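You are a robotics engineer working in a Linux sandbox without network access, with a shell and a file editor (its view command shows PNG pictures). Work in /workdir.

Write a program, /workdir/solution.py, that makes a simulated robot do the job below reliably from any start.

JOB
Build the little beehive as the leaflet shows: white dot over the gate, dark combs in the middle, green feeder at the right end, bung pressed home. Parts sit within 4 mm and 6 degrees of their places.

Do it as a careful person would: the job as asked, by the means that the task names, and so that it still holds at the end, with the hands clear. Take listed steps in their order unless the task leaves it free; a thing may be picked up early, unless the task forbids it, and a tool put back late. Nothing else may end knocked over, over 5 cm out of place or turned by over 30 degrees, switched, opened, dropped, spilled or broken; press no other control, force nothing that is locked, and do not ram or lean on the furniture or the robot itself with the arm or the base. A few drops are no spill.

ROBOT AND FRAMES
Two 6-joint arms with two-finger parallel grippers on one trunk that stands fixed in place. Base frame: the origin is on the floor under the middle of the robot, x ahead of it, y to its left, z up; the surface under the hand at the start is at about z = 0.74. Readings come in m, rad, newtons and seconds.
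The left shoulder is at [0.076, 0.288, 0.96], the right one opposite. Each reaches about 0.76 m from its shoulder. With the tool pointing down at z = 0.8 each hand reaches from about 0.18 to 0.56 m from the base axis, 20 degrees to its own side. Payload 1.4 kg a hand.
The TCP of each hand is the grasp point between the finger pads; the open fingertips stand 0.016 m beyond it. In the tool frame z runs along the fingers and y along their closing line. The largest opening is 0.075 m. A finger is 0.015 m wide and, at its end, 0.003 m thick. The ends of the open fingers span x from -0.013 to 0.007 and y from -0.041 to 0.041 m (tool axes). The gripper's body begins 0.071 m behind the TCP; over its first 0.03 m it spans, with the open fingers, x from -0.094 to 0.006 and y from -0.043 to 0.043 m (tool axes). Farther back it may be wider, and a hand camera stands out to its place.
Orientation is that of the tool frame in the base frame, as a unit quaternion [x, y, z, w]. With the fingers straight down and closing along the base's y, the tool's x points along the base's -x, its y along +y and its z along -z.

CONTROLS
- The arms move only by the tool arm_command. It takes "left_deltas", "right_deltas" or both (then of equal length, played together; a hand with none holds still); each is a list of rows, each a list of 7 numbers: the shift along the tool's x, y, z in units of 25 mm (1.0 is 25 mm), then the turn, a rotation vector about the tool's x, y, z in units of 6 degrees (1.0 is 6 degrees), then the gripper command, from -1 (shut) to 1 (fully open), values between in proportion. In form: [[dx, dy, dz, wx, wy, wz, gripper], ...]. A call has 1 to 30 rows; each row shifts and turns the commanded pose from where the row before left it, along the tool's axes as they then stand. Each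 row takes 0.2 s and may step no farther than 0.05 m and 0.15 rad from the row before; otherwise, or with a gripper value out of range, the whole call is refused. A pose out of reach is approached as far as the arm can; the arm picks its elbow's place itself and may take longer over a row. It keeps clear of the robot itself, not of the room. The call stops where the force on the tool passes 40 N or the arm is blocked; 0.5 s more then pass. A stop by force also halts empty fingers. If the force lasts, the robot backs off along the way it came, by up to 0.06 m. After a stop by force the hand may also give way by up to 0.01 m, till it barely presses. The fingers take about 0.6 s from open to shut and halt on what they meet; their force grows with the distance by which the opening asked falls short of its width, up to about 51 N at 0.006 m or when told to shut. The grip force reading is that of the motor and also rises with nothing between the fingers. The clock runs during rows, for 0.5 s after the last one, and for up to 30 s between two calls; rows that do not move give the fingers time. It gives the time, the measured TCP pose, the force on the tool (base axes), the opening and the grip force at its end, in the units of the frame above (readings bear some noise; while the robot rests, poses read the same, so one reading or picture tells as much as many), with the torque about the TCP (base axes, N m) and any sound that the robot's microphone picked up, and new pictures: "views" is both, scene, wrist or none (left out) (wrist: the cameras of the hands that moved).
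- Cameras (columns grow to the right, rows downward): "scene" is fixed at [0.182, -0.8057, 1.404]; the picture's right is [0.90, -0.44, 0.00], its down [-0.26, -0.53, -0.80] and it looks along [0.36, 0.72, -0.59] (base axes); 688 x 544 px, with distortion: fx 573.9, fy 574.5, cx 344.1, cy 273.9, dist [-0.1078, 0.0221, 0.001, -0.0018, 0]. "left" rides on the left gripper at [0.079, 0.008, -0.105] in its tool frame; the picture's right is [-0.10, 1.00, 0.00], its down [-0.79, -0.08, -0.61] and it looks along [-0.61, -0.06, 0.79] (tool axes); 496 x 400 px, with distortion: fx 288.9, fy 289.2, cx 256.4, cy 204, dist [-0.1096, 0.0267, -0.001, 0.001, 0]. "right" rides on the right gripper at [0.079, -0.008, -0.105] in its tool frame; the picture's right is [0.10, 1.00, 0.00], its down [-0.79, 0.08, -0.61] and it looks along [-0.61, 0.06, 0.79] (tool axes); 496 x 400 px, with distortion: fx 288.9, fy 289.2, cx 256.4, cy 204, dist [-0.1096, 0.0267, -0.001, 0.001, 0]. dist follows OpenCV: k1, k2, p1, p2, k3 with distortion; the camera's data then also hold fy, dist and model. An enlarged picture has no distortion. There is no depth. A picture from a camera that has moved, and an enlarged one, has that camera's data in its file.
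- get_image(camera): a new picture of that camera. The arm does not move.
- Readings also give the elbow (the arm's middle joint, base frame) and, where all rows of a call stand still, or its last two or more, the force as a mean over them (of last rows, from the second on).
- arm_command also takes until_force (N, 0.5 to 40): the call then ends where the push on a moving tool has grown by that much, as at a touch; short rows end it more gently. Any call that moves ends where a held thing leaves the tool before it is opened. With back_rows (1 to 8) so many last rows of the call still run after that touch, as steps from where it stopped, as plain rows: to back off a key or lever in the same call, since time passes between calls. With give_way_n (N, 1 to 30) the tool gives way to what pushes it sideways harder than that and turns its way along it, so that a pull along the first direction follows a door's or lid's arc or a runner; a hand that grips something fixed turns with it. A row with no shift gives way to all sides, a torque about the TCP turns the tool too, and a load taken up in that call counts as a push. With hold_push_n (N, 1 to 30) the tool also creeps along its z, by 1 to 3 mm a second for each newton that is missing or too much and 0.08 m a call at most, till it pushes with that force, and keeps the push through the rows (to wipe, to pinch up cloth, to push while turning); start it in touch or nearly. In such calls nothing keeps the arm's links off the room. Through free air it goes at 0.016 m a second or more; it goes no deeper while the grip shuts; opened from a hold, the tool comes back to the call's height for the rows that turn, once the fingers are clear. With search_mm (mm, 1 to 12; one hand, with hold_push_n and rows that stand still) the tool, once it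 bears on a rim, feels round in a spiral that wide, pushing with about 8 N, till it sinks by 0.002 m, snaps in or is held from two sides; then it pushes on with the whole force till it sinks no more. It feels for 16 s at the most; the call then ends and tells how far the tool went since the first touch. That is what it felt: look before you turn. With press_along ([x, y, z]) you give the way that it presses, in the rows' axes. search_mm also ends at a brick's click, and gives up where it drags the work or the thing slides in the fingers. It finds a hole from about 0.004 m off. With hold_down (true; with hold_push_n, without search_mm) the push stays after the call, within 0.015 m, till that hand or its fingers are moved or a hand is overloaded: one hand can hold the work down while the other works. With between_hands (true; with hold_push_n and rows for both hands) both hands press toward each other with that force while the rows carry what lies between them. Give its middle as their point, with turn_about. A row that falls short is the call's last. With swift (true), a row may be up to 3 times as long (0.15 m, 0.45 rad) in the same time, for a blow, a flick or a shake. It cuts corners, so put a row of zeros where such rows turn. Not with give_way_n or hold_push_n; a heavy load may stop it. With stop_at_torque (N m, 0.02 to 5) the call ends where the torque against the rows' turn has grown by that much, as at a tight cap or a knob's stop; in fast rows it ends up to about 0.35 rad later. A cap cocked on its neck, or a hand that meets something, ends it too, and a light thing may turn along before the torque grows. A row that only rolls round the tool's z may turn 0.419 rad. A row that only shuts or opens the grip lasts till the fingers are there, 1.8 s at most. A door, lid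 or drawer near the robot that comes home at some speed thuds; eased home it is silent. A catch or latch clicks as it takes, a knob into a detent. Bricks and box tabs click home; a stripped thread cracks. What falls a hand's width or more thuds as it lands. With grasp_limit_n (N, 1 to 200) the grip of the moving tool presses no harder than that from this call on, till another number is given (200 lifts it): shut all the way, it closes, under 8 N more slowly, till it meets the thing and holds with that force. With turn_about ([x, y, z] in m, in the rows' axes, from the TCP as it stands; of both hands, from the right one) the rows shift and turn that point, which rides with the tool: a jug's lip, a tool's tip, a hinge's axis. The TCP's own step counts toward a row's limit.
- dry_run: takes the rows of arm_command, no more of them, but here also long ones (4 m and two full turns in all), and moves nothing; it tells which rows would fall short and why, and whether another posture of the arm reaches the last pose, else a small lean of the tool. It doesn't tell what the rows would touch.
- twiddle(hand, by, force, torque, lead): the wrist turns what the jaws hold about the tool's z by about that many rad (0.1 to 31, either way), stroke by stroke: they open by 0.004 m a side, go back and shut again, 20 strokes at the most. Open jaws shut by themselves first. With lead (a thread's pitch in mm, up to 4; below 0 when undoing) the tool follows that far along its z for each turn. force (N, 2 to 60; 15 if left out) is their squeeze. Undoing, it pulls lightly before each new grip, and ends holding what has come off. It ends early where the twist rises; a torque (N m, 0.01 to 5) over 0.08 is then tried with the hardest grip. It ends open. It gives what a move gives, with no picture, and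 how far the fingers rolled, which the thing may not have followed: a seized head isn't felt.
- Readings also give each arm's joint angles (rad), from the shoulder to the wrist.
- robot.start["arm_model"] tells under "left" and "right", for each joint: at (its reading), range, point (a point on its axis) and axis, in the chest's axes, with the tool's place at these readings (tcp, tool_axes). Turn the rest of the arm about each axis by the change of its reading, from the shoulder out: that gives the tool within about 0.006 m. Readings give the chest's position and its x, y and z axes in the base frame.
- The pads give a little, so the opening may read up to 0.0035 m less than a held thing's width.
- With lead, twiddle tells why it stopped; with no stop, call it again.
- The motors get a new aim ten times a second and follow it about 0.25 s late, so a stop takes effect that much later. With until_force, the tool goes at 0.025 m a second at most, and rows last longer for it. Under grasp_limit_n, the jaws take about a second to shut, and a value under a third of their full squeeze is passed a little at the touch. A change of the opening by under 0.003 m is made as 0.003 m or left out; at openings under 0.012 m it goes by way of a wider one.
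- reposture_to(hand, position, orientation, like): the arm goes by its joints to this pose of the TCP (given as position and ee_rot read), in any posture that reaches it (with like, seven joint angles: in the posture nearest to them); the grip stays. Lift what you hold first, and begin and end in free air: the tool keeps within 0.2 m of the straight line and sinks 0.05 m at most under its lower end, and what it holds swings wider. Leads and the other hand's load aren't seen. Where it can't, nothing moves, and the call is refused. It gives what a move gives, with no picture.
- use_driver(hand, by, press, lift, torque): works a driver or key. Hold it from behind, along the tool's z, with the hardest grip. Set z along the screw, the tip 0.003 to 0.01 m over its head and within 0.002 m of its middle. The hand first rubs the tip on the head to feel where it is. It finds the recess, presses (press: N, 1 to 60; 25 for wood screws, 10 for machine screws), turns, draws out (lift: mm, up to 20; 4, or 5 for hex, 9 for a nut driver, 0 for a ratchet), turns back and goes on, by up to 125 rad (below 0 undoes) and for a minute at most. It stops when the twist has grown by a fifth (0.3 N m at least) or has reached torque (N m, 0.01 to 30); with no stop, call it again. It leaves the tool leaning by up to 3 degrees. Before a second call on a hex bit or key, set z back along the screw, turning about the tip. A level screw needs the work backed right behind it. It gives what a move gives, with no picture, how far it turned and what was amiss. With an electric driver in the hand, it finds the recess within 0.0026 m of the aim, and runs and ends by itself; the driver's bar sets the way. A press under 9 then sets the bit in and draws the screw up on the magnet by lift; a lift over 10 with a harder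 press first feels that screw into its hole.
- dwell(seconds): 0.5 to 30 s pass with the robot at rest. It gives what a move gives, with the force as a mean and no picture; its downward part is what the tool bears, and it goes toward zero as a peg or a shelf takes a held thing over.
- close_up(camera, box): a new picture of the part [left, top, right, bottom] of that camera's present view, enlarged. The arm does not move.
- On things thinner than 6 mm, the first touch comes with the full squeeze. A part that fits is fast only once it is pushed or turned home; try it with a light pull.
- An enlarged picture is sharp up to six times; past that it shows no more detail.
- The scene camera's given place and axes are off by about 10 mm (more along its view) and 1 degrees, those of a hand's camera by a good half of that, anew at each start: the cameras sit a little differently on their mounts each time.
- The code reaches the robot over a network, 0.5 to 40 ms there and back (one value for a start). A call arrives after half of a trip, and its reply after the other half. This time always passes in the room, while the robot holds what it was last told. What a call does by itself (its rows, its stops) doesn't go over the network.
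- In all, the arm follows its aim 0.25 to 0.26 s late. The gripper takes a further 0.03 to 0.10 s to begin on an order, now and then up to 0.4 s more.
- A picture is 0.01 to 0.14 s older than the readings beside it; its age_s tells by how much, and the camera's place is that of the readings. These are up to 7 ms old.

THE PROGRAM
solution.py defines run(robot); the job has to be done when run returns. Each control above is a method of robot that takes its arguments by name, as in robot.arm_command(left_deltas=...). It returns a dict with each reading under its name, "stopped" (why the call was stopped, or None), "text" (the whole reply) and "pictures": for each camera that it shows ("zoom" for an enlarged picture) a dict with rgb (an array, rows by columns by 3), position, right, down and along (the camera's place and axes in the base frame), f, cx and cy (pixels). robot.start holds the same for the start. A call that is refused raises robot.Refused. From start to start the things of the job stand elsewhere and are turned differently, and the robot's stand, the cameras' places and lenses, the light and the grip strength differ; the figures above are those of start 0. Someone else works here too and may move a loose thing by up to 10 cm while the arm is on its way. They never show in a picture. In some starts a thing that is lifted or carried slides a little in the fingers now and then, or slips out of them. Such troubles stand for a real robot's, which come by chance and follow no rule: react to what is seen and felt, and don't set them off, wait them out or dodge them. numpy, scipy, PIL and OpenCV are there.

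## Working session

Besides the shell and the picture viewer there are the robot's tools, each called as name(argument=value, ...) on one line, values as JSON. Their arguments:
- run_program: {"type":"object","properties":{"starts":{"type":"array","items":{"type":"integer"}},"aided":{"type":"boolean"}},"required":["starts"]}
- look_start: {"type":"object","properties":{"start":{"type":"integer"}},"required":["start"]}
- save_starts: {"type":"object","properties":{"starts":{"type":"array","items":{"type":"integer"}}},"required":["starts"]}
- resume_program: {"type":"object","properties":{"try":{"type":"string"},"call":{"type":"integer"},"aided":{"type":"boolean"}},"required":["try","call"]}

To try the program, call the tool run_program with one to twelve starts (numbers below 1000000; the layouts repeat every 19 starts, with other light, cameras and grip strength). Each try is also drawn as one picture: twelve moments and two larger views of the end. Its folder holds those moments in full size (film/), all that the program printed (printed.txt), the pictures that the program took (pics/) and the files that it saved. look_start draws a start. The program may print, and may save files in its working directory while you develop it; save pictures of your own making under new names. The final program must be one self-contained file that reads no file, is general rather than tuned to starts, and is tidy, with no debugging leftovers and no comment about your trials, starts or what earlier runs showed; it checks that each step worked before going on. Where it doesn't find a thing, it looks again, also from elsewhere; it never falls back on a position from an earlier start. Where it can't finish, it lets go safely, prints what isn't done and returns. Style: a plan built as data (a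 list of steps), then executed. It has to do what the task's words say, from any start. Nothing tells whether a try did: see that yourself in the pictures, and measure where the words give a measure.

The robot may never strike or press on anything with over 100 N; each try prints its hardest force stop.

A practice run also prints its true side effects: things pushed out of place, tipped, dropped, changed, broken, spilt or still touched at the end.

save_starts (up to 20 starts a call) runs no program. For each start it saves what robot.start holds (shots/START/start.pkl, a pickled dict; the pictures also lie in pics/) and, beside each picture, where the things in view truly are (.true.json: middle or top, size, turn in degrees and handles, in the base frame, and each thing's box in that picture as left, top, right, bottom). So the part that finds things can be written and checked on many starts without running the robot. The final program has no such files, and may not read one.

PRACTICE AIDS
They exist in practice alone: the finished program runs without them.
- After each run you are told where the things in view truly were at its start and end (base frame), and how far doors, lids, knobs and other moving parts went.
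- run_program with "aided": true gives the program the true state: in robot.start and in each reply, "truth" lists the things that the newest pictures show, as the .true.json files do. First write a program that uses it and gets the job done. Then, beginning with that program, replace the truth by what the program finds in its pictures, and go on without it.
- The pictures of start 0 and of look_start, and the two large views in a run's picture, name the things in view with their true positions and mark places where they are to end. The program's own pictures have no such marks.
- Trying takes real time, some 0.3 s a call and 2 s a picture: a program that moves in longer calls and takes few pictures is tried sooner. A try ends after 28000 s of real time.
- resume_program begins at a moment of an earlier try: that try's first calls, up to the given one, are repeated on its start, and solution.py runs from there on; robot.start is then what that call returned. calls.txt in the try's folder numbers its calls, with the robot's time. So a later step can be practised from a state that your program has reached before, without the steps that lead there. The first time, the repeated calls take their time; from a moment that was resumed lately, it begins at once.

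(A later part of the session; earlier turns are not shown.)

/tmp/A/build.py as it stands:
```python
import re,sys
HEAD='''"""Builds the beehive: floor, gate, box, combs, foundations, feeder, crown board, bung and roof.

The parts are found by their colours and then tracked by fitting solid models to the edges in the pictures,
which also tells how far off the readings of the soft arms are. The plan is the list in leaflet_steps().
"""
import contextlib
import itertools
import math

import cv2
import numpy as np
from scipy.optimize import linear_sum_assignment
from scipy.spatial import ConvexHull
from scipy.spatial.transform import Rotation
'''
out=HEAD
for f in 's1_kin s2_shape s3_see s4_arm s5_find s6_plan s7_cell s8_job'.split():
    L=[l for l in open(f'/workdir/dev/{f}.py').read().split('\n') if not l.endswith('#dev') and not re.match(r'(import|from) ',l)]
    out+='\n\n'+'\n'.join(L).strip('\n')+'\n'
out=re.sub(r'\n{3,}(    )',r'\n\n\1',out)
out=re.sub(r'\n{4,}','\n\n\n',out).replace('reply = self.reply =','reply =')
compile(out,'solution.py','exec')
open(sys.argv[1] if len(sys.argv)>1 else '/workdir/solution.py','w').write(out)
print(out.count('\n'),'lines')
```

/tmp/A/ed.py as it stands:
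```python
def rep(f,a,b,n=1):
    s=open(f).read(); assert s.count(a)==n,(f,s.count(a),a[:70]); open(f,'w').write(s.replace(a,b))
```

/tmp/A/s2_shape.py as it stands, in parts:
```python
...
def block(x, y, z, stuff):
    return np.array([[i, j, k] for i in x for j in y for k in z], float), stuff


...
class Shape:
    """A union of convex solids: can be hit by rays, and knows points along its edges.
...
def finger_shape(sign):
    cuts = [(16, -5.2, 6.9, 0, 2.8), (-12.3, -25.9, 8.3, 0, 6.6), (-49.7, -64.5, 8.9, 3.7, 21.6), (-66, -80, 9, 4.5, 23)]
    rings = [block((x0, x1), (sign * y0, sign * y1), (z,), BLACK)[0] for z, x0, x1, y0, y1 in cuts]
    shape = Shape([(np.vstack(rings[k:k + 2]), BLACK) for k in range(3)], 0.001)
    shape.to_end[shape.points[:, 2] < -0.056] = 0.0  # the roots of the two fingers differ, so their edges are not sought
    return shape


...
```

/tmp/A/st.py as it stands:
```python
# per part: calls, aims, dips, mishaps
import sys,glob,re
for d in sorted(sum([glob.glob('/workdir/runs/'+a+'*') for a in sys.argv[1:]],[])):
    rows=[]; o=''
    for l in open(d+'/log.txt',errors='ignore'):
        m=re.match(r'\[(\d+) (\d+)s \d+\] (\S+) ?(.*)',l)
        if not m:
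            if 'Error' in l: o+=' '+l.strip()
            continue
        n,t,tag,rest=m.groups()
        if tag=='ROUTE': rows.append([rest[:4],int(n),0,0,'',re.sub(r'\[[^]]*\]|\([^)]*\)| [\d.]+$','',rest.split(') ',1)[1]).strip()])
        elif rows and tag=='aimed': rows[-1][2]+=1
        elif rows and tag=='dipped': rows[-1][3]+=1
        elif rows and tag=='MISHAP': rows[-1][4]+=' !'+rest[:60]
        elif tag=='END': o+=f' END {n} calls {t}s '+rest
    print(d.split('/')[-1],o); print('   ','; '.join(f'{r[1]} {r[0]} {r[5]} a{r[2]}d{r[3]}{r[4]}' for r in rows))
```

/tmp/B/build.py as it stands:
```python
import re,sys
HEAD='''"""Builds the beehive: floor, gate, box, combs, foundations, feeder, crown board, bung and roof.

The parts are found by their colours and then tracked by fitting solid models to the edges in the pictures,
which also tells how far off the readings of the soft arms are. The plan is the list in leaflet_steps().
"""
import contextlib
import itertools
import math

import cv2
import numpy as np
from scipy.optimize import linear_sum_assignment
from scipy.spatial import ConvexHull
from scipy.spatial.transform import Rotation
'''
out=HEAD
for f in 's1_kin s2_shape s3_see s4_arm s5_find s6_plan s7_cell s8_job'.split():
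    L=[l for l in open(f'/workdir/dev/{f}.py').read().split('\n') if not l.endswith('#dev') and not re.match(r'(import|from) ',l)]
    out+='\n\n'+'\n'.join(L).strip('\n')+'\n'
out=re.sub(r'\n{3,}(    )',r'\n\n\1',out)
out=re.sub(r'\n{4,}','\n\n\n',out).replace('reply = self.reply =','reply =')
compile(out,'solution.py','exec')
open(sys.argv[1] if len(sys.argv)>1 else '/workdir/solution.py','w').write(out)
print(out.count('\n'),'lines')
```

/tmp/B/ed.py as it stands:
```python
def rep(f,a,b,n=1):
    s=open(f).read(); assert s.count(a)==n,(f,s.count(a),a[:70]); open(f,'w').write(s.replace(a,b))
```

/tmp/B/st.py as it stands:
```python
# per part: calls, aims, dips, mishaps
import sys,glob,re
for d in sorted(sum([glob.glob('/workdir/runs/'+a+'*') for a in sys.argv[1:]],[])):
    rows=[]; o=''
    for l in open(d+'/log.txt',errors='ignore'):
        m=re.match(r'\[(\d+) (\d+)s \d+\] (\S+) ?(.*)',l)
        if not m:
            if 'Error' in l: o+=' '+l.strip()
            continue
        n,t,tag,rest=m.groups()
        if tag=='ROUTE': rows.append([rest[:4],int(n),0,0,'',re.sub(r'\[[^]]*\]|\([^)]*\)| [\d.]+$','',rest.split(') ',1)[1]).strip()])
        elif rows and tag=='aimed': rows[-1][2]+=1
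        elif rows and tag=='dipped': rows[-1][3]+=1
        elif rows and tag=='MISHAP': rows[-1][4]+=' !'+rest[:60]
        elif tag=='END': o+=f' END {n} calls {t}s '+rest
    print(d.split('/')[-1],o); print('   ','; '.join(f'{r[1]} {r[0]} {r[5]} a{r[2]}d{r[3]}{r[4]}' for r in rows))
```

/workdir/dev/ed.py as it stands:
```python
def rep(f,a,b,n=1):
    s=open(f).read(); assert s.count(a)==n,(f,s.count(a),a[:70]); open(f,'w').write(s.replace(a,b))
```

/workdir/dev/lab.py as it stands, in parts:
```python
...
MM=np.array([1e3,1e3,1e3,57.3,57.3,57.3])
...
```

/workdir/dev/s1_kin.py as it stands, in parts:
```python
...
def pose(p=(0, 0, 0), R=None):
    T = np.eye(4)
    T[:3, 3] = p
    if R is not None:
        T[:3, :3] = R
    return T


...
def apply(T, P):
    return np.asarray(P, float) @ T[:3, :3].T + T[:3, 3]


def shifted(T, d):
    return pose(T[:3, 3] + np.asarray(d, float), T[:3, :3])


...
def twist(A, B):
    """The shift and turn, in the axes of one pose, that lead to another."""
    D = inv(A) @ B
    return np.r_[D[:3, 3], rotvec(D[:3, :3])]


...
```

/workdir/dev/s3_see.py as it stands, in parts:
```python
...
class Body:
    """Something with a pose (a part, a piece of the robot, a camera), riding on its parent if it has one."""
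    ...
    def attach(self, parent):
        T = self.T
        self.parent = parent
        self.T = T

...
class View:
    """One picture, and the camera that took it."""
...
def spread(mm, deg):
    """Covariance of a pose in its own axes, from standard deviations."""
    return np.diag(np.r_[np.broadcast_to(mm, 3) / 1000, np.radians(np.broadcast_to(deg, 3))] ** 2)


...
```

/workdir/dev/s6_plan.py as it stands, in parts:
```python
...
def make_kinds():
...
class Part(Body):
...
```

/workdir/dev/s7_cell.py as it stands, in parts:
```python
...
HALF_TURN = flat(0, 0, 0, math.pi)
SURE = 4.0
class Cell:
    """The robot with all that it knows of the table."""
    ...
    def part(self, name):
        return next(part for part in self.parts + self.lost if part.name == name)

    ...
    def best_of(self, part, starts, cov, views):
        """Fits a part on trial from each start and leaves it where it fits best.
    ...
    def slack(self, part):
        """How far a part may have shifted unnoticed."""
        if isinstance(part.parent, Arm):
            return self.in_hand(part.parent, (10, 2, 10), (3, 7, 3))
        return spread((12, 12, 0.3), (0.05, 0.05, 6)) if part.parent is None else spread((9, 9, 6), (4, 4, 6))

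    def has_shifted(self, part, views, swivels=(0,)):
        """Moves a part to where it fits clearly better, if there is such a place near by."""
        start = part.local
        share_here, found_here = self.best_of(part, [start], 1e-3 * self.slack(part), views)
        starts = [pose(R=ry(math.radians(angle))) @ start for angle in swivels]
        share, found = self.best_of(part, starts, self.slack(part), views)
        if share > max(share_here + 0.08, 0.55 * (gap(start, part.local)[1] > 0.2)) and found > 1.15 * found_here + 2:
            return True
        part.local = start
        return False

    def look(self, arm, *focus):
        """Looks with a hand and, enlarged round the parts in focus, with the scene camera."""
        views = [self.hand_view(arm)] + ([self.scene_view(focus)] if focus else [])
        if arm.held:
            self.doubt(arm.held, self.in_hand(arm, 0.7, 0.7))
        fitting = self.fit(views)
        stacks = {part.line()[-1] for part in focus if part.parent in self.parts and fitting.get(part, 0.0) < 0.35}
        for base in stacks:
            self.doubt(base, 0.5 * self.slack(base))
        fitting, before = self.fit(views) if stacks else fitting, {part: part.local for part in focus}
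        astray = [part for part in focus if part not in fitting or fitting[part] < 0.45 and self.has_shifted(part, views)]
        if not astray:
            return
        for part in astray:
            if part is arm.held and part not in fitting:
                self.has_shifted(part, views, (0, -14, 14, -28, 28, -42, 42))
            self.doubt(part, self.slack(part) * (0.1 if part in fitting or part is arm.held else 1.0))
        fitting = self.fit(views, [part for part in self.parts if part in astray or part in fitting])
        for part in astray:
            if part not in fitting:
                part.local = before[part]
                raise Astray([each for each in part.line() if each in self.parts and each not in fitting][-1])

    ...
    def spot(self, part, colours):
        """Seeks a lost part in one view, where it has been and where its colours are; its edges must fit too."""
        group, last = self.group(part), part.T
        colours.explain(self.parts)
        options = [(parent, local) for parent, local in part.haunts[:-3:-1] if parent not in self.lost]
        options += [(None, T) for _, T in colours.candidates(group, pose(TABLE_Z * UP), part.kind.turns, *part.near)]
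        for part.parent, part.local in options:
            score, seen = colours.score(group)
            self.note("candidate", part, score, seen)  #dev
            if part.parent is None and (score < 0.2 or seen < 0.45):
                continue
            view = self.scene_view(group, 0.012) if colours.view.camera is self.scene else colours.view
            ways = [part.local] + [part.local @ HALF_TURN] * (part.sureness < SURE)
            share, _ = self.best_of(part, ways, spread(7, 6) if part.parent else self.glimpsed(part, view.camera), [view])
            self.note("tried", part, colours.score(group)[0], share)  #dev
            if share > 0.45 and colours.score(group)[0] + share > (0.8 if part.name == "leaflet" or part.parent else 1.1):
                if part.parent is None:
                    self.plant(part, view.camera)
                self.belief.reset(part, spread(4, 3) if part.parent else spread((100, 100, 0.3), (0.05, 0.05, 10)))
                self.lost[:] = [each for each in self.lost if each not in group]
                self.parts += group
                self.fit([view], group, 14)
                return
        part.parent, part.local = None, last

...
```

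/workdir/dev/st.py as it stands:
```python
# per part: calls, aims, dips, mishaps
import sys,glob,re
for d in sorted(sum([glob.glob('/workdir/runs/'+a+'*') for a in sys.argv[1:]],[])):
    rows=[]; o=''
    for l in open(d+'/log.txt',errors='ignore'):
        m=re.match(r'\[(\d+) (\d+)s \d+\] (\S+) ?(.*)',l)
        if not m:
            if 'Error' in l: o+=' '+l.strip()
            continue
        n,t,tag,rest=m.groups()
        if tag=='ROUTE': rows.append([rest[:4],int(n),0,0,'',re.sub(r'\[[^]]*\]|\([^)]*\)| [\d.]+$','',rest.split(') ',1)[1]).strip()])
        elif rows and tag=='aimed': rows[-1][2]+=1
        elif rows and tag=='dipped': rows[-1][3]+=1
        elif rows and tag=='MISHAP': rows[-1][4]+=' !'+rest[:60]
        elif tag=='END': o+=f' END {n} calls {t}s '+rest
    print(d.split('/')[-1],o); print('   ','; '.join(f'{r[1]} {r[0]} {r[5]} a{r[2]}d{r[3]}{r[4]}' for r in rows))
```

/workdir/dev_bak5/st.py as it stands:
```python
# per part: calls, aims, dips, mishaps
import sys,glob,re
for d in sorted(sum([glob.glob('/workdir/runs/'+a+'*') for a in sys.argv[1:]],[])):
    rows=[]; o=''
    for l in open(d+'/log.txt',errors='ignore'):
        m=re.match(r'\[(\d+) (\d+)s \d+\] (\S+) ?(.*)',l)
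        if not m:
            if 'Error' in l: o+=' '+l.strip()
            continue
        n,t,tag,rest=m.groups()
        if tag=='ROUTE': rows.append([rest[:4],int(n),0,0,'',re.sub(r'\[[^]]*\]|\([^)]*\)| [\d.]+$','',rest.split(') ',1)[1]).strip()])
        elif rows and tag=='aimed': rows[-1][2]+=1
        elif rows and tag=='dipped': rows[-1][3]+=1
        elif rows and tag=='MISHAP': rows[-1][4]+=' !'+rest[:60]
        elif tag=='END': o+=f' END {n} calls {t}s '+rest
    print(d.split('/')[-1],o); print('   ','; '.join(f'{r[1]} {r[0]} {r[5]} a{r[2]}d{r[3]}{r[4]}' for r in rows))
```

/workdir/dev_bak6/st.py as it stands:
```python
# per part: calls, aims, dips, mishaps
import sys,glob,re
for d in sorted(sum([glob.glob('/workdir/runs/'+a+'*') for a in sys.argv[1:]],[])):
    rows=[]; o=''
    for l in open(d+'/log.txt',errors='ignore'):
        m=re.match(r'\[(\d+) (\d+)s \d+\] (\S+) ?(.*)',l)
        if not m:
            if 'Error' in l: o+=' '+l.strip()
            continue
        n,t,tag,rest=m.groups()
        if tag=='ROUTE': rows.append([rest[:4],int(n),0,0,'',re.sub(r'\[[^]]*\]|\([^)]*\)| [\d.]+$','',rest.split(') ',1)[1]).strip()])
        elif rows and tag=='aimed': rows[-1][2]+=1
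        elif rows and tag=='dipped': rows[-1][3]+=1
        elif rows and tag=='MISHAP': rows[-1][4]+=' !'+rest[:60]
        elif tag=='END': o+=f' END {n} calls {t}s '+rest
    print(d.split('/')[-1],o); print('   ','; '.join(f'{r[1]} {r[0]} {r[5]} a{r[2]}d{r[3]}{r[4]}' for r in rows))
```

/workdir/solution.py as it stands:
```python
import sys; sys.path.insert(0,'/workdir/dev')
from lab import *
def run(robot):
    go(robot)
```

View /tmp/s.png

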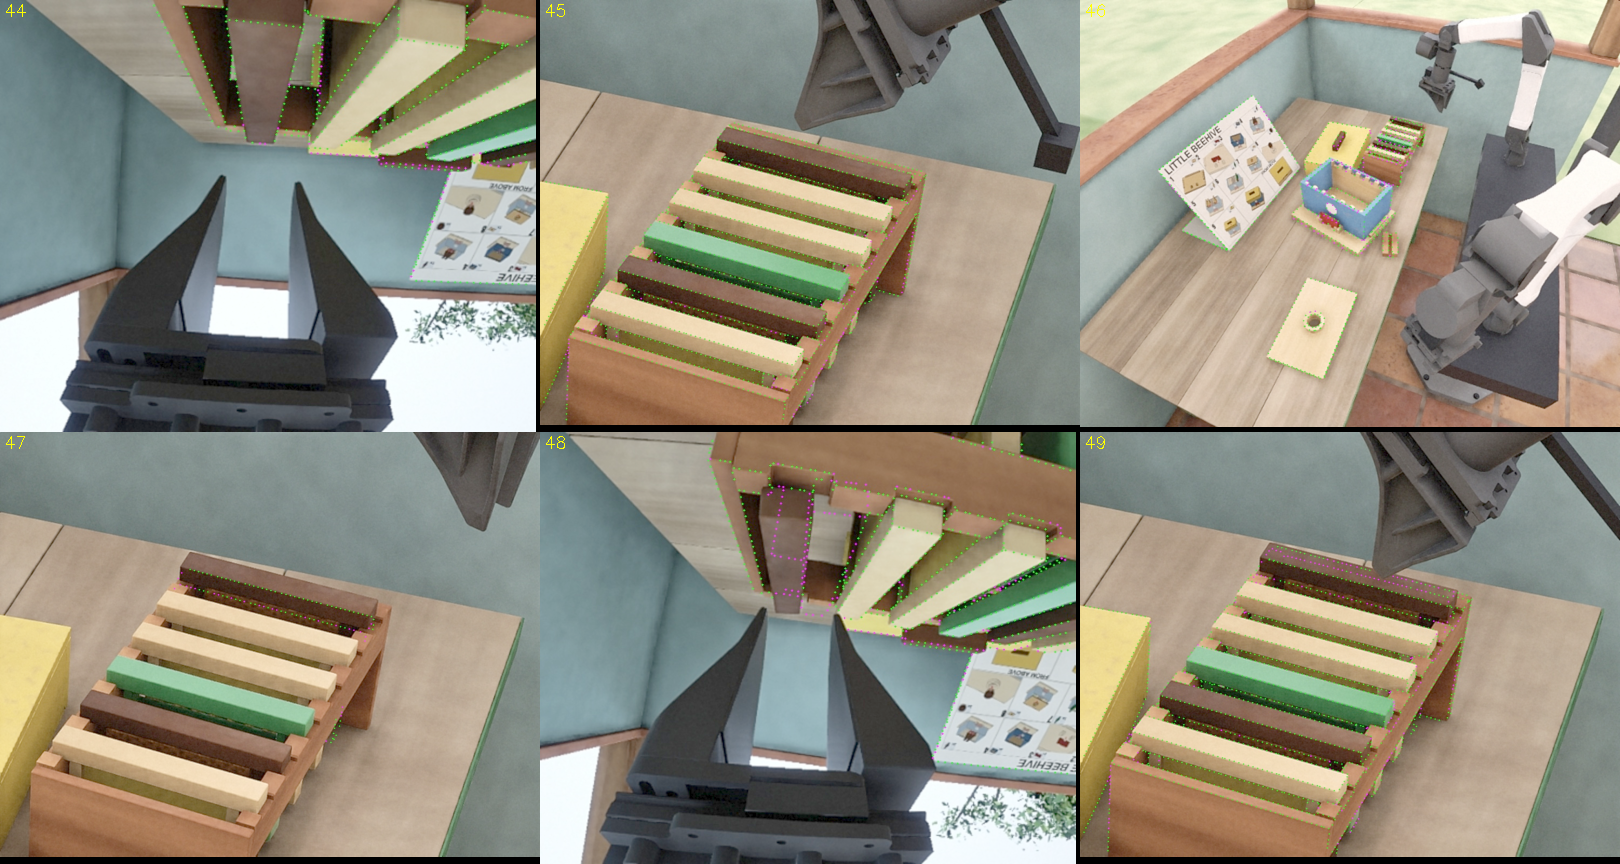

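```bash
cd /workdir/dev; cat > t58.py <<'E'
from lab import *
import glob,sys
K=make_kinds()
d=glob.glob('/workdir/runs/'+sys.argv[1]+'*')[0]
S={s[0]:s for s in pickle.load(open(d+'/snaps.pkl','rb'))}
def load(ns):
    V=[]
    for n in ns:
        _,T,cam,f,c,dist,parts=S[n]
        V.append(View(dict(rgb=cv2.imread(f'{d}/r{n:03d}.jpg')[...,::-1],f=f[0],fy=f[1],cx=c[0],cy=c[1],dist=dist),Body(cam,None,T)))
    c=Cell.__new__(Cell); c.parts=[Part(nm,K[nm],t) for nm,t in parts if nm in K]; c.lost=[]
    c.room=[Body('room',Shape([block((250,1150),(-650,800),(600,740),TABLE)],.5),np.eye(4))]
    rb=[Body(nm,finger_shape(-1 if i%6==1 else 1),t) for i,(nm,t) in enumerate([p for p in parts if p[0] not in K]) if nm=='finger']
    c.robot_bodies=lambda: rb
    return c,V
if __name__=='__main__':
  for ns in eval(sys.argv[2]):
    c,V=load(ns); p=min([p for p in c.parts if p.name=='comb'],key=lambda p:p.T[1,3]); r=c.part('rack'); p.attach(r)
    home=pose((RACK_SLOTS[np.abs(RACK_SLOTS/1000-p.local[0,3]).argmin()]/1000,0,.009))
    print(ns,'now',twist(home,p.local)*MM)
    for dx in (-12,-6,0,6,12):
        t=time.time(); st=shifted(home,(dx/1000,0,0.004*(dx!=0)))
        sh,fo=c.best_of(p,[st],spread((4,3,3),(3,5,4)),V); top=apply(p.local,(0,0,.091))-apply(home,(0,0,.091))
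        print('  ',dx,f'{sh:.2f} {fo:.0f}',twist(home,p.local)*MM,'top',top*1e3,round(time.time()-t,1))
E
export OMP_NUM_THREADS=1 OPENBLAS_NUM_THREADS=1; python3 t58.py 030_start72 "[[47],[48,49],[52,53]]"
```

```text
[47] now [ 2.6  1.4 -1.7 -0.6  4.2  0.6]
   -12 0.91 120 [-12.5   0.3   3.1   0.3   5.   -0.5] top [-4.6 -0.1  2.8] 0.0
   -6 0.90 122 [-10.2  -0.4   4.2  -0.3   4.6   0.4] top [-2.8  0.2  3.9] 0.0
   0 0.60 85 [-0.9  0.5  1.7  0.3 -1.7 -0.8] top [-3.7 -0.1  1.6] 0.0
   6 0.70 98 [ 1.3  1.7  5.7  0.3  0.3 -1.4] top [1.7 1.3 5.7] 0.0
   12 0.65 62 [ 9.   2.8  4.8  0.9  6.  -1.3] top [18.4  1.3  4.2] 0.0
[48, 49] now [ 7.1  1.   1.6 -0.6  4.4  0.7]
   -12 0.89 164 [-11.5  -1.9   3.6  -0.    4.9  -0. ] top [-3.8 -1.8  3.3] 0.1
   -6 0.88 161 [-11.   -1.8   3.6  -0.    4.6  -0. ] top [-3.8 -1.8  3.3] 0.1
   0 0.89 162 [-10.   -2.    3.3  -0.1   3.9   0. ] top [-3.8 -1.9  3.1] 0.1
   6 0.80 155 [-8.4 -1.5  3.   0.1  2.9 -0.2] top [-3.8 -1.7  2.9] 0.0
   12 0.57 85 [ 8.9  2.6  1.5 -0.5  3.3  0.8] top [14.1  3.4  1.4] 0.0
[52, 53] now [ 6.9  1.1  1.6 -0.5  4.6  0.7]
   -12 0.90 130 [-10.8  -3.2   3.4   0.    4.5   0.1] top [-3.7 -3.2  3.2] 0.1
   -6 0.90 130 [-9.7 -3.1  3.5  0.   4.   0.2] top [-3.4 -3.2  3.3] 0.0
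   0 0.88 130 [-9.4 -3.4  3.1 -0.1  3.6  0.2] top [-3.7 -3.3  2.9] 0.0
   6 0.87 130 [-8.6 -3.3  3.2 -0.   3.1  0.2] top [-3.6 -3.3  3. ] 0.0
   12 0.70 69 [ 6.5 -0.  -1.   2.9  2.6 -4.3] top [10.4 -4.8 -1.2] 0.0
```

```bash
cd /workdir/dev; cat > /tmp/e.py <<'E'
from ed import rep
f='s7_cell.py'
rep(f,'''    def has_shifted(self, part, views, swivels=(0,)):
        """Moves a part to where it fits clearly better, if there is such a place near by."""
        start = part.local
        share_here, found_here = self.best_of(part, [start], 1e-3 * self.slack(part), views)
        starts = [pose(R=ry(math.radians(angle))) @ start for angle in swivels]
        share, found = self.best_of(part, starts, self.slack(part), views)
''','''    def round_about(self, part):
        """A part's pose, and those that lie a step to each side of it."""
        if isinstance(part.parent, Arm):
            return [part.local]
        return [part.local] + [part.local @ pose(side * np.eye(3)[k]) for k in (0, 1) for side in (-0.009, 0.009)]

    def has_shifted(self, part, views, swivels=()):
        """Moves a part to where it fits clearly better, if there is such a place near by."""
        start = part.local
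        starts = self.round_about(part) + [pose(R=ry(math.radians(angle))) @ start for angle in swivels]
        share_here, found_here = self.best_of(part, [start], 1e-3 * self.slack(part), views)
        share, found = self.best_of(part, starts, self.slack(part), views)
''')
rep(f,"(0, -14, 14, -28, 28, -42, 42)","(-14, 14, -28, 28, -42, 42)")
rep(f,'''        astray = [part for part in focus if part not in fitting or fitting[part] < 0.45 and self.has_shifted(part, views)]
''','''        suspects = [part for part in focus if fitting.get(part, 0.0) < (0.75 if part in self.planner.shunned else 0.45)]
        astray = [part for part in suspects if part not in fitting or self.has_shifted(part, views)]
''')
rep(f,'''            ways = [part.local] + [part.local @ HALF_TURN] * (part.sureness < SURE)
''','''            ways = self.round_about(part) if part.parent else [part.local]
            ways += [part.local @ HALF_TURN] * (part.sureness < SURE)
''')
E
PYTHONPATH=. python3 /tmp/e.py; cat > t59.py <<'E'
from t58 import *
for ns in eval(sys.argv[2]):
    c,V=load(ns); p=min([p for p in c.parts if p.name=='comb'],key=lambda p:p.T[1,3]); r=c.part('rack'); p.attach(r)
    home=pose((RACK_SLOTS[np.abs(RACK_SLOTS/1000-p.local[0,3]).argmin()]/1000,0,.009)); c.note=lambda *a:print('   ',a[2],a[3])
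    print(ns,'now',twist(home,p.local)*MM); print(c.has_shifted(p,V),twist(home,p.local)*MM)
    p.local=home; print(c.best_of(p,c.round_about(p),spread(7,6),V),twist(home,p.local)*MM)
E
export OMP_NUM_THREADS=1 OPENBLAS_NUM_THREADS=1; python3 t59.py 030_start72 "[[47],[48,49],[52,53]]"; ./lg.sh 030_start119 318 384;  ./lg.sh 030_start145 335 402; ./lg.sh 030_start75 186 214
```

```text
[47] now [ 2.6  1.4 -1.7 -0.6  4.2  0.6]
    [7.] 68
    [6.8 7.3 6.7 7.1 6.5] 81
False [ 2.6  1.4 -1.7 -0.6  4.2  0.6]
    [5.9 8.9 6.7 4.7 6.6] 119
(np.float64(0.891416485476143), np.float64(119.23264202475545)) [-11.3   0.9   3.2   0.5   4.5  -0.8]
[48, 49] now [ 7.1  1.   1.6 -0.6  4.4  0.7]
    [5.4] 79
    [6.9 4.2 4.4 6.6 5.7] 82
False [ 7.1  1.   1.6 -0.6  4.4  0.7]
    [4.2 8.9 5.4 6.  4.6] 162
(np.float64(0.8896615949013957), np.float64(161.6977334618568)) [-11.5  -1.8   3.6   0.    4.9  -0. ]
[52, 53] now [ 6.9  1.1  1.6 -0.5  4.6  0.7]
    [5.9] 63
    [7.1 7.2 6.9 7.1 7. ] 74
False [ 6.9  1.1  1.6 -0.5  4.6  0.7]
    [4.2 8.7 6.4 4.5 5.5] 127
(np.float64(0.8731583552686749), np.float64(127.22743657976388)) [-11.1  -3.4   3.4  -0.1   4.6   0.3]
[318 647s 783] left [-1.  -1.2  0.8  0.  -0.1 -0.1] | err [-1.6 -0.1  0.8] t0
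[318 647s 783] ROUTE bung (431,-27,739,16) l54[-7  3]>(598,33,879,24) 1.3
[323 659s 791] at grasp [-1.8  1.6 -1.2  0.4  0.4 -0. ]
[335 678s 812] aimed [0.8] [ 0.4 -1.1  9.3 -0.4 -0.7  0. ] | err [-1.1 -1.4  0.8] t3
[336 681s 813] dipped [ 0.5  0.2 -6.1  0.8  0.   0.1] | err [-0.1 -1.5  0.4] t4
[343 689s 822] left [-0.1 -0.1  0.2  0.3 -0.4  0.1] | err [-0.2  0.2 -0.3] t0
[353 727s 844] over 0.4156125857153952 [-1.3 -0.3 -8.2  0.1  0.2  0.2]
[354 728s 845] touch [-3.6 -1.2 -1.9  0.1  0.2  0.2] | err [-0.1  0.3 -0.2] t0
[355 734s 852] REPLY {'heard': 'snap'}
[355 734s 852] push [-10.7  -5.3  -0.9  -0.7   1.7   0.2] | err [-0.1  0.3  0.8] t0
[359 737s 856] ROUTE crown board (598,32,868,104) l45[5 4]>(596,34,868,104) 1.0
[368 775s 877] at grasp [-0.8 -0.6  0.2  0.  -0.1 -0.2]
[378 786s 894] aimed [0.5] [-0.6 -1.   8.4 -0.2  0.   0. ] | err [-1.3  0.5  0.4] t0
[379 789s 897] dipped [ 0.1 -0.1  0.1  0.5 -0.6 -0.1] | err [-0.8 -0.5  0.1] t0
[384 793s 902] left [ 0.9  0.4  0.5  0.  -0.2 -0.1] | err [-1.1 -0.4  0.5] t0
[384 793s 902] ROUTE roof (658,-377,739,124) r54[32  0]=(350,-60,920,-100)l70[-32   0]>(596,34,856,-75) 11.9
[335 691s 779] aimed [1.] [-1.2  0.1  7.4  0.2  0.6 -0.3] | err [0.2 0.6 1.4] t0
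[338 693s 783] aimed [0.6] [-0.6 -1.1  7.  -0.2  0.4  0.2] | err [0.5 0.8 1. ] t0
[339 695s 785] dipped [ 0.6 -1.  -0.6  0.3 -0.3  0.1] | err [ 0.2  0.6 -0.6] t0
[344 700s 790] left [ 0.4 -0.9  0.3  0.1  0.2  0.2] | err [0.1 0.7 0.3] t0
[344 700s 790] ROUTE bung (425,-147,740,18) l45[3 6]>(588,67,878,126) 0.9
[349 713s 798] at grasp [ 0.8 -0.1  1.6 -0.2 -0.2  0.2]
[363 738s 824] aimed [0.9] [ 0.2 -0.5  4.4  0.4 -0.  -0. ] | err [-1.6 -3.1 -0.1] t0
[364 740s 825] dipped [ 0.2 -0.9  1.4  0.4 -0.3  0. ] | err [-1.  -2.7 -1.1] t0
[365 741s 827] dipped [ 0.6 -1.2 -6.   0.6 -0.8  0.1] | err [-0.8 -3.  -1.5] t1
[372 750s 837] left [ 0.1  0.2  0.2  0.5 -0.1  0. ] | err [ 0.1  0.  -0.3] t0
[372 750s 837] ROUTE crown board (584,68,870,127) l45[6 0]>(588,66,867,126) 0.9
[376 759s 844] at grasp [-0.7 -0.9 -0.1 -0.   0.1  0.1]
[386 770s 861] aimed [1.] [-1.8 -0.7  8.1 -0.1  0.2 -0.1] | err [0.4 0.6 0. ] t1
[387 773s 864] dipped [-1.9 -0.4 -1.1  0.4 -0.4 -0.2] | err [ 0.3  0.8 -1.1] t0
[392 778s 869] left [-2.4  0.2  0.3  0.2  0.3 -0.1] | err [0.3 0.9 0.3] t0
[396 783s 873] over 0.6813556434254207 [-0.4  1.1 -9.  -0.7  0.3 -0.1]
[397 785s 874] touch [-0.1  1.  -1.9 -0.9 -0.3 -0.1] | err [-0.  -0.2 -0.5] t0
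[398 789s 880] REPLY {'heard': 'snap'}
[398 789s 880] push [-0.2  0.5 -0.7 -0.6 -0.4 -0. ] | err [-0.  -0.2  0.5] t0
[402 793s 885] ROUTE roof (740,-389,739,123) r70[32  0]~15=(350,-60,920,-100)l45[-32   0]>(588,66,855,-54) 15.2
[186 391s 471] left [ 0.   0.1  0.  -0.1 -0.1 -0.3] | err [-0.  -0.2  0.8] t0
[186 391s 471] ROUTE foundation (444,-377,749,90) r62[ 0 28]>(691,-107,769,150) 4.4
[194 411s 483] at grasp [ 0.5  0.1 -0.2  0.1 -0.7  0.4]
[202 429s 510] MISHAP out of reach
[202 429s 510] ROUTE foundation (690,-111,880,151) >(691,-107,769,150) 13.5
[202 429s 510] MISHAP out of reach
[202 429s 511] ROUTE foundation (690,-111,880,151) >(396,187,740,178)r70[ 0 14]>(691,-107,769,150) 17.9
[212 451s 542] ROUTE foundation (398,191,740,177) r70[0 0]>(691,-108,769,150) 4.6
```

```bash
cd /workdir/dev; cat > /tmp/e.py <<'E'
from ed import rep
f='s7_cell.py'
rep(f,'''        """A part's pose, and those that lie a step to each side of it."""
        if isinstance(part.parent, Arm):
            return [part.local]
        return [part.local] + [part.local @ pose(side * np.eye(3)[k]) for k in (0, 1) for side in (-0.009, 0.009)]
''','''        """A part's pose, and those that lie a step or two aside of it or of its last seat."""
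        if isinstance(part.parent, Arm):
            return [part.local]
        seat = next((local for parent, local in part.haunts[::-1] if parent and parent is part.parent), part.local)
        steps = [(x, 0, 0.002) for x in (-0.018, -0.009, 0.009, 0.018)] + [(0, y, 0.002) for y in (-0.009, 0.009)]
        return [part.local] + [seat @ pose(step) for step in steps]
''')
E
PYTHONPATH=. python3 /tmp/e.py; sed -i 's/c.note=lambda/p.haunts=[(r,home)]; c.note=lambda/' t59.py; export OMP_NUM_THREADS=1 OPENBLAS_NUM_THREADS=1; python3 t59.py 030_start72 "[[47],[48,49],[52,53]]"; cp /workdir/solution.py /workdir/dev/stub.py; python3 build.py; python3 -m pyflakes /workdir/solution.py 2>&1 | head
```

```text
[47] now [ 2.6  1.4 -1.7 -0.6  4.2  0.6]
    [7.] 68
    [6.8 9.  8.9 6.4 6.2 7.  7.2] 121
True [-18.1  -2.2  -0.3  -0.3   5.2   0.4]
    [5.9 9.3 9.  6.7 6.4 4.7 6.6] 119
(np.float64(0.9303732847508328), np.float64(118.94852701760827)) [-18.7  -2.2  -0.4  -0.3   5.4   0.3]
[48, 49] now [ 7.1  1.   1.6 -0.6  4.4  0.7]
    [5.4] 79
    [6.9 8.8 9.  5.6 5.1 7.5 7.3] 164
True [-11.4  -1.9   3.6  -0.1   4.8   0. ]
    [4.2 8.8 9.  5.7 4.5 5.9 5.2] 164
(np.float64(0.9023762193063034), np.float64(164.03722435235983)) [-11.6  -1.9   3.6  -0.    4.9  -0. ]
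[52, 53] now [ 6.9  1.1  1.6 -0.5  4.6  0.7]
    [5.9] 63
    [7.1 7.4 8.8 7.1 6.6 8.8 7.4] 130
True [-10.4  -3.3   3.4  -0.    4.3   0.2]
    [4.2 7.4 8.7 4.6 6.3 8.7 5. ] 127
(np.float64(0.8748862250531847), np.float64(127.48316130787133)) [-10.9  -3.5   3.3  -0.1   4.5   0.3]
2404 lines
python3.13: No module named pyflakes
```

run_program(starts=[1004,1010], aided=false)

```text
start 1004: the program ran to its end; ended at 1092 s after 508 calls; force stops 0; side effects: none; picture: runs/031_start1004/film.png
truly, at the start (base frame, m): hive floor middle [0.697, 0.105, 0.758], turned -96.0 degrees; entrance gate middle [0.533, 0.147, 0.765], turned -95.0 degrees; hive box middle [0.723, 0.486, 0.795], turned 74.0 degrees; foundation frame middle [0.534, -0.144, 0.797], turned -98.0 degrees; foundation frame middle [0.517, -0.265, 0.797], turned -98.0 degrees; comb frame middle [0.528, -0.184, 0.797], turned -98.0 degrees; comb frame middle [0.506, -0.347, 0.797], turned -98.0 degrees; foundation frame middle [0.511, -0.306, 0.797], turned -98.0 degrees; frame feeder middle [0.523, -0.225, 0.797], turned -98.0 degrees; crown board middle [0.512, 0.395, 0.752], turned -91.0 degrees; hive roof middle [0.748, -0.342, 0.785], turned -84.0 degrees; cork bung middle [0.5, 0.025, 0.755], turned 134.0 degrees; gate block middle [0.533, 0.147, 0.748], turned -95.0 degrees; frame rack middle [0.52, -0.245, 0.789], turned -98.0 degrees
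truly, at the end (base frame, m): hive floor middle [0.66, 0.032, 0.758], turned -113.0 degrees; entrance gate middle [0.598, 0.058, 0.778], turned 66.0 degrees; hive box middle [0.675, 0.025, 0.813], turned -113.0 degrees; crown board middle [0.677, 0.025, 0.88], turned -114.0 degrees; hive roof middle [0.748, -0.342, 0.785], turned -84.0 degrees; cork bung middle [0.677, 0.025, 0.893], turned 91.0 degrees; frame rack middle [0.521, -0.245, 0.789], turned -98.0 degrees; gate block middle [0.533, 0.147, 0.748], turned -95.0 degrees
Not done: roof

start 1010: the program ran to its end; ended at 1067 s after 538 calls; force stops 0; side effects: none; picture: runs/031_start1010/film.png
truly, at the start (base frame, m): hive floor middle [0.652, 0.007, 0.758], turned -95.0 degrees; entrance gate middle [0.479, 0.104, 0.765], turned -86.0 degrees; hive box middle [0.699, 0.39, 0.795], turned 89.0 degrees; foundation frame middle [0.451, -0.131, 0.797], turned -90.0 degrees; foundation frame middle [0.45, -0.254, 0.797], turned -90.0 degrees; comb frame middle [0.45, -0.172, 0.797], turned -90.0 degrees; comb frame middle [0.449, -0.336, 0.797], turned -90.0 degrees; foundation frame middle [0.449, -0.295, 0.797], turned -90.0 degrees; frame feeder middle [0.45, -0.213, 0.797], turned -90.0 degrees; crown board middle [0.505, 0.386, 0.752], turned -103.0 degrees; hive roof middle [0.819, -0.305, 0.785], turned -2.0 degrees; cork bung middle [0.402, -0.002, 0.755], turned -118.0 degrees; gate block middle [0.479, 0.104, 0.748], turned -86.0 degrees; frame rack middle [0.45, -0.233, 0.789], turned -90.0 degrees
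truly, at the end (base frame, m): hive floor middle [0.609, -0.03, 0.758], turned 131.0 degrees; hive box middle [0.596, -0.041, 0.813], turned 131.0 degrees; hive roof middle [0.596, -0.042, 0.901], turned 130.0 degrees; frame rack middle [0.451, -0.233, 0.789], turned -90.0 degrees; gate block middle [0.479, 0.104, 0.748], turned -87.0 degrees
The beehive is built.
```

```bash
cd /workdir; cp solution.py dev/fallback1.py; cp dev/stub.py solution.py; cp -r dev dev_bak7; python3 -c "print([(n,n%19) for n in (1004,1005,1011,1013)])"
```

```text
[(1004, 16), (1005, 17), (1011, 4), (1013, 6)]
```

run_program(starts=[1004,1005,1011,1013], aided=true)

```text
start 1004: the program ran to its end; ended at 1007 s after 494 calls; force stops 0; side effects: none; picture: runs/032_start1004/film.png
truly, at the start (base frame, m): hive floor middle [0.697, 0.105, 0.758], turned -96.0 degrees; entrance gate middle [0.533, 0.147, 0.765], turned -95.0 degrees; hive box middle [0.723, 0.486, 0.795], turned 74.0 degrees; foundation frame middle [0.534, -0.144, 0.797], turned -98.0 degrees; foundation frame middle [0.517, -0.265, 0.797], turned -98.0 degrees; comb frame middle [0.528, -0.184, 0.797], turned -98.0 degrees; comb frame middle [0.506, -0.347, 0.797], turned -98.0 degrees; foundation frame middle [0.511, -0.306, 0.797], turned -98.0 degrees; frame feeder middle [0.523, -0.225, 0.797], turned -98.0 degrees; crown board middle [0.512, 0.395, 0.752], turned -91.0 degrees; hive roof middle [0.748, -0.342, 0.785], turned -84.0 degrees; cork bung middle [0.5, 0.025, 0.755], turned 134.0 degrees; gate block middle [0.533, 0.147, 0.748], turned -95.0 degrees; frame rack middle [0.52, -0.245, 0.789], turned -98.0 degrees
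truly, at the end (base frame, m): hive floor middle [0.656, 0.03, 0.758], turned -113.0 degrees; entrance gate middle [0.594, 0.056, 0.778], turned 66.0 degrees; hive box middle [0.671, 0.023, 0.813], turned -114.0 degrees; crown board middle [0.671, 0.023, 0.88], turned -114.0 degrees; hive roof middle [0.748, -0.342, 0.785], turned -84.0 degrees; cork bung middle [0.671, 0.023, 0.893], turned 88.0 degrees; frame rack middle [0.521, -0.246, 0.789], turned -98.0 degrees; gate block middle [0.533, 0.147, 0.748], turned -95.0 degrees
Not done: roof

start 1005: the program ran to its end; ended at 933 s after 451 calls; force stops 0; side effects: none; picture: runs/032_start1005/film.png
truly, at the start (base frame, m): hive floor middle [0.674, 0.002, 0.758], turned 85.0 degrees; entrance gate middle [0.486, 0.107, 0.765], turned -54.0 degrees; hive box middle [0.708, 0.371, 0.795], turned 11.0 degrees; foundation frame middle [0.463, -0.211, 0.797], turned -87.0 degrees; foundation frame middle [0.469, -0.334, 0.797], turned -87.0 degrees; comb frame middle [0.465, -0.252, 0.797], turned -87.0 degrees; comb frame middle [0.473, -0.416, 0.797], turned -87.0 degrees; foundation frame middle [0.471, -0.375, 0.797], turned -87.0 degrees; frame feeder middle [0.467, -0.293, 0.797], turned -87.0 degrees; crown board middle [0.462, 0.312, 0.752], turned -91.0 degrees; hive roof middle [0.701, -0.336, 0.785], turned -100.0 degrees; cork bung middle [0.432, 0.002, 0.755], turned -114.0 degrees; gate block middle [0.486, 0.107, 0.748], turned -54.0 degrees; frame rack middle [0.468, -0.313, 0.789], turned -87.0 degrees
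truly, at the end (base frame, m): hive floor middle [0.625, -0.018, 0.758], turned -45.0 degrees; entrance gate middle [0.577, -0.065, 0.778], turned -45.0 degrees; hive box middle [0.637, -0.006, 0.813], turned -45.0 degrees; hive roof middle [0.639, -0.005, 0.901], turned -45.0 degrees; frame rack middle [0.47, -0.313, 0.789], turned -87.0 degrees; gate block middle [0.486, 0.107, 0.748], turned -54.0 degrees
The beehive is built.

start 1011: the program ran to its end; ended at 952 s after 504 calls; force stops 0; side effects: none; picture: runs/032_start1011/film.png
truly, at the start (base frame, m): hive floor middle [0.67, 0.003, 0.758], turned 98.0 degrees; entrance gate middle [0.472, 0.191, 0.765], turned -118.0 degrees; hive box middle [0.699, 0.332, 0.795], turned 70.0 degrees; foundation frame middle [0.462, -0.134, 0.797], turned -93.0 degrees; foundation frame middle [0.456, -0.256, 0.797], turned -93.0 degrees; comb frame middle [0.46, -0.175, 0.797], turned -93.0 degrees; comb frame middle [0.451, -0.338, 0.797], turned -93.0 degrees; foundation frame middle [0.453, -0.297, 0.797], turned -93.0 degrees; frame feeder middle [0.458, -0.215, 0.797], turned -93.0 degrees; crown board middle [0.471, 0.385, 0.752], turned -80.0 degrees; hive roof middle [0.702, -0.339, 0.785], turned 90.0 degrees; cork bung middle [0.437, -0.005, 0.755], turned 174.0 degrees; gate block middle [0.472, 0.191, 0.748], turned -118.0 degrees; frame rack middle [0.457, -0.236, 0.789], turned -93.0 degrees
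truly, at the end (base frame, m): hive floor middle [0.595, 0.034, 0.758], turned 119.0 degrees; hive box middle [0.58, 0.026, 0.813], turned 118.0 degrees; hive roof middle [0.581, 0.026, 0.901], turned -62.0 degrees; gate block middle [0.472, 0.191, 0.748], turned -118.0 degrees; frame rack middle [0.458, -0.236, 0.789], turned -93.0 degrees
The beehive is built.

start 1013: the program ran to its end; ended at 1017 s after 486 calls; force stops 0; side effects: none; picture: runs/032_start1013/film.png
truly, at the start (base frame, m): hive floor middle [0.616, 0.04, 0.758], turned -83.0 degrees; entrance gate middle [0.446, 0.116, 0.765], turned -87.0 degrees; hive box middle [0.707, 0.456, 0.795], turned 13.0 degrees; foundation frame middle [0.403, -0.16, 0.797], turned -90.0 degrees; foundation frame middle [0.403, -0.283, 0.797], turned -90.0 degrees; comb frame middle [0.403, -0.201, 0.797], turned -90.0 degrees; comb frame middle [0.403, -0.365, 0.797], turned -90.0 degrees; foundation frame middle [0.403, -0.324, 0.797], turned -90.0 degrees; frame feeder middle [0.403, -0.242, 0.797], turned -90.0 degrees; crown board middle [0.462, 0.406, 0.752], turned -82.0 degrees; hive roof middle [0.6, -0.27, 0.785], turned -79.0 degrees; cork bung middle [0.42, -0.024, 0.755], turned -63.0 degrees; gate block middle [0.446, 0.116, 0.748], turned -87.0 degrees; frame rack middle [0.403, -0.262, 0.789], turned -90.0 degrees
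truly, at the end (base frame, m): hive floor middle [0.609, 0.019, 0.758], turned -76.0 degrees; entrance gate middle [0.543, 0.003, 0.778], turned -75.0 degrees; hive box middle [0.626, 0.024, 0.813], turned -76.0 degrees; hive roof middle [0.627, 0.023, 0.901], turned 104.0 degrees; frame rack middle [0.398, -0.26, 0.789], turned -87.0 degrees
The beehive is built.
```

```bash
cd /workdir/dev; python3 st.py 032; python3 t55.py | grep ^032
```

```text
032_start1004  END 494 calls 1007s ['roof']
    31 floo l35s> a0d0; 53 gate l12>r54> a0d0; 73 gate r54> a1d2; 106 box  l70>l62> a0d0; 131 box  l62> a1d1; 160 comb r45=l54> a3d2; 213 comb l62> a3d2; 246 foun r45=l62> a3d2; 301 foun r45=l54> a2d2; 356 foun l62> a3d3; 391 feed r62> a2d3; 426 crow l54> a1d1; 453 bung l62> a2d1; 491 roof NONE a0d0 !the roof is out of reach; 492 roof NONE a0d0 !the roof is out of reach; 492 roof NONE a0d0 !the roof is out of reach; 492 roof NONE a0d0 !the roof is out of reach; 492 roof NONE a0d0 !the roof is out of reach; 492 roof NONE a0d0 !the roof is out of reach; 492 roof NONE a0d0 !the roof is out of reach; 492 roof NONE a0d0 !the roof is out of reach; 492 roof NONE a0d0 !the roof is out of reach; 492 roof NONE a0d0 !the roof is out of reach; 492 roof NONE a0d0 !the roof is out of reach; 492 roof NONE a0d0 !the roof is out of reach
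032_start1005  END 451 calls 933s []
    28 floo r35s>l45s> a0d0; 45 floo r45> a0d0; 69 gate l45> a1d1; 97 box  l45> a1d1; 123 comb r54> a2d2; 156 comb r54> a2d3; 190 foun r54> a2d2; 224 foun r54> a2d2; 257 foun r62> a2d2; 289 feed r62> a2d2; 318 crow l54> a1d1; 348 bung r54> a1d1 !stopped in row 15 (right hand): the arm was blocked (hand on; 381 roof r54~-50=l62> a5d3
032_start1011  END 504 calls 952s []
    32 floo l35s> a0d0; 52 gate l54> a1d2; 81 box  l45>l54> a0d0; 98 box  l54> a1d1; 124 comb r45> a2d2; 161 comb r45> a2d4; 196 foun r45> a2d2; 228 foun r45> a2d2; 260 foun r54> a2d2; 289 feed r54> a2d2; 318 crow l45> a1d1; 344 crow l45> a1d1; 364 bung l45> a1d1; 404 roof r62~40=l54> a3d2; 460 roof l54> a3d2
032_start1013  END 486 calls 1017s []
    52 floo l25s> a0d0; 70 gate l35> a1d1; 94 box  l45> a1d1; 120 comb r54> a0d0 !stopped in row 7 (right hand): the held thing left the tool;; 134 comb r62> a2d2; 165 comb r54> a3d2; 206 foun r62> a2d2; 237 foun r62> a2d2; 271 foun r54> a4d4; 317 feed r54> a2d2; 357 crow l45> a1d1; 387 bung l54> a1d1; 423 roof r54~15=l70> a3d2
032_start1004 494 
032_start1005 451 
032_start1011 504 
032_start1013 486 
```

```bash
cd /workdir; ls; ls dev; wc -l dev/s*.py; cat solution.py
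```

```text
dev
dev_bak1
dev_bak2
dev_bak3
dev_bak4
dev_bak5
dev_bak6
dev_bak7
lay.py
pics
runs
shots
solution.py
start0
__pycache__
build.py
dv.py
ed.py
ex9.py
fake.py
fallback1.py
fitkin.py
lab.py
lg.sh
meas.py
models0.py
modfit.py
old_see.py
s1_kin.py
s2_shape.py
s3_see.py
s4_arm.py
s5_find.py
s6_plan.py
s7_cell.py
s8_job.py
sh.py
sheet.py
sm.sh
sr.py
st.py
stub.py
t1.py
t10.py
t11.py
t12.py
t13.py
t14.py
t15.py
t16.py
t17.py
t18.py
t19.py
t2.py
t20.py
t21.py
t22.py
t23.py
t24.py
t25.py
t26.py
t27.py
t28.py
t29.py
t3.py
t30.py
t31.py
t32.py
t33.py
t34.py
t35.py
t36.py
t4.py
t40.py
t41.py
t42.py
t43.py
t44.py
t45.py
t46.py
t47.py
t48.py
t49.py
t5.py
t50.py
t51.py
t52.py
t53.py
t54.py
t55.py
t56.py
t57.py
t58.py
t59.py
t6.py
t7.py
t8.py
t9.py
tr.py
xlib.py
   168 dev/s1_kin.py
   181 dev/s2_shape.py
   381 dev/s3_see.py
   330 dev/s4_arm.py
   127 dev/s5_find.py
   456 dev/s6_plan.py
   349 dev/s7_cell.py
   436 dev/s8_job.py
     7 dev/sh.py
    14 dev/sheet.py
     8 dev/sr.py
    16 dev/st.py
     4 dev/stub.py
  2477 total
import sys; sys.path.insert(0,'/workdir/dev')
from lab import *
def run(robot):
    go(robot)
```

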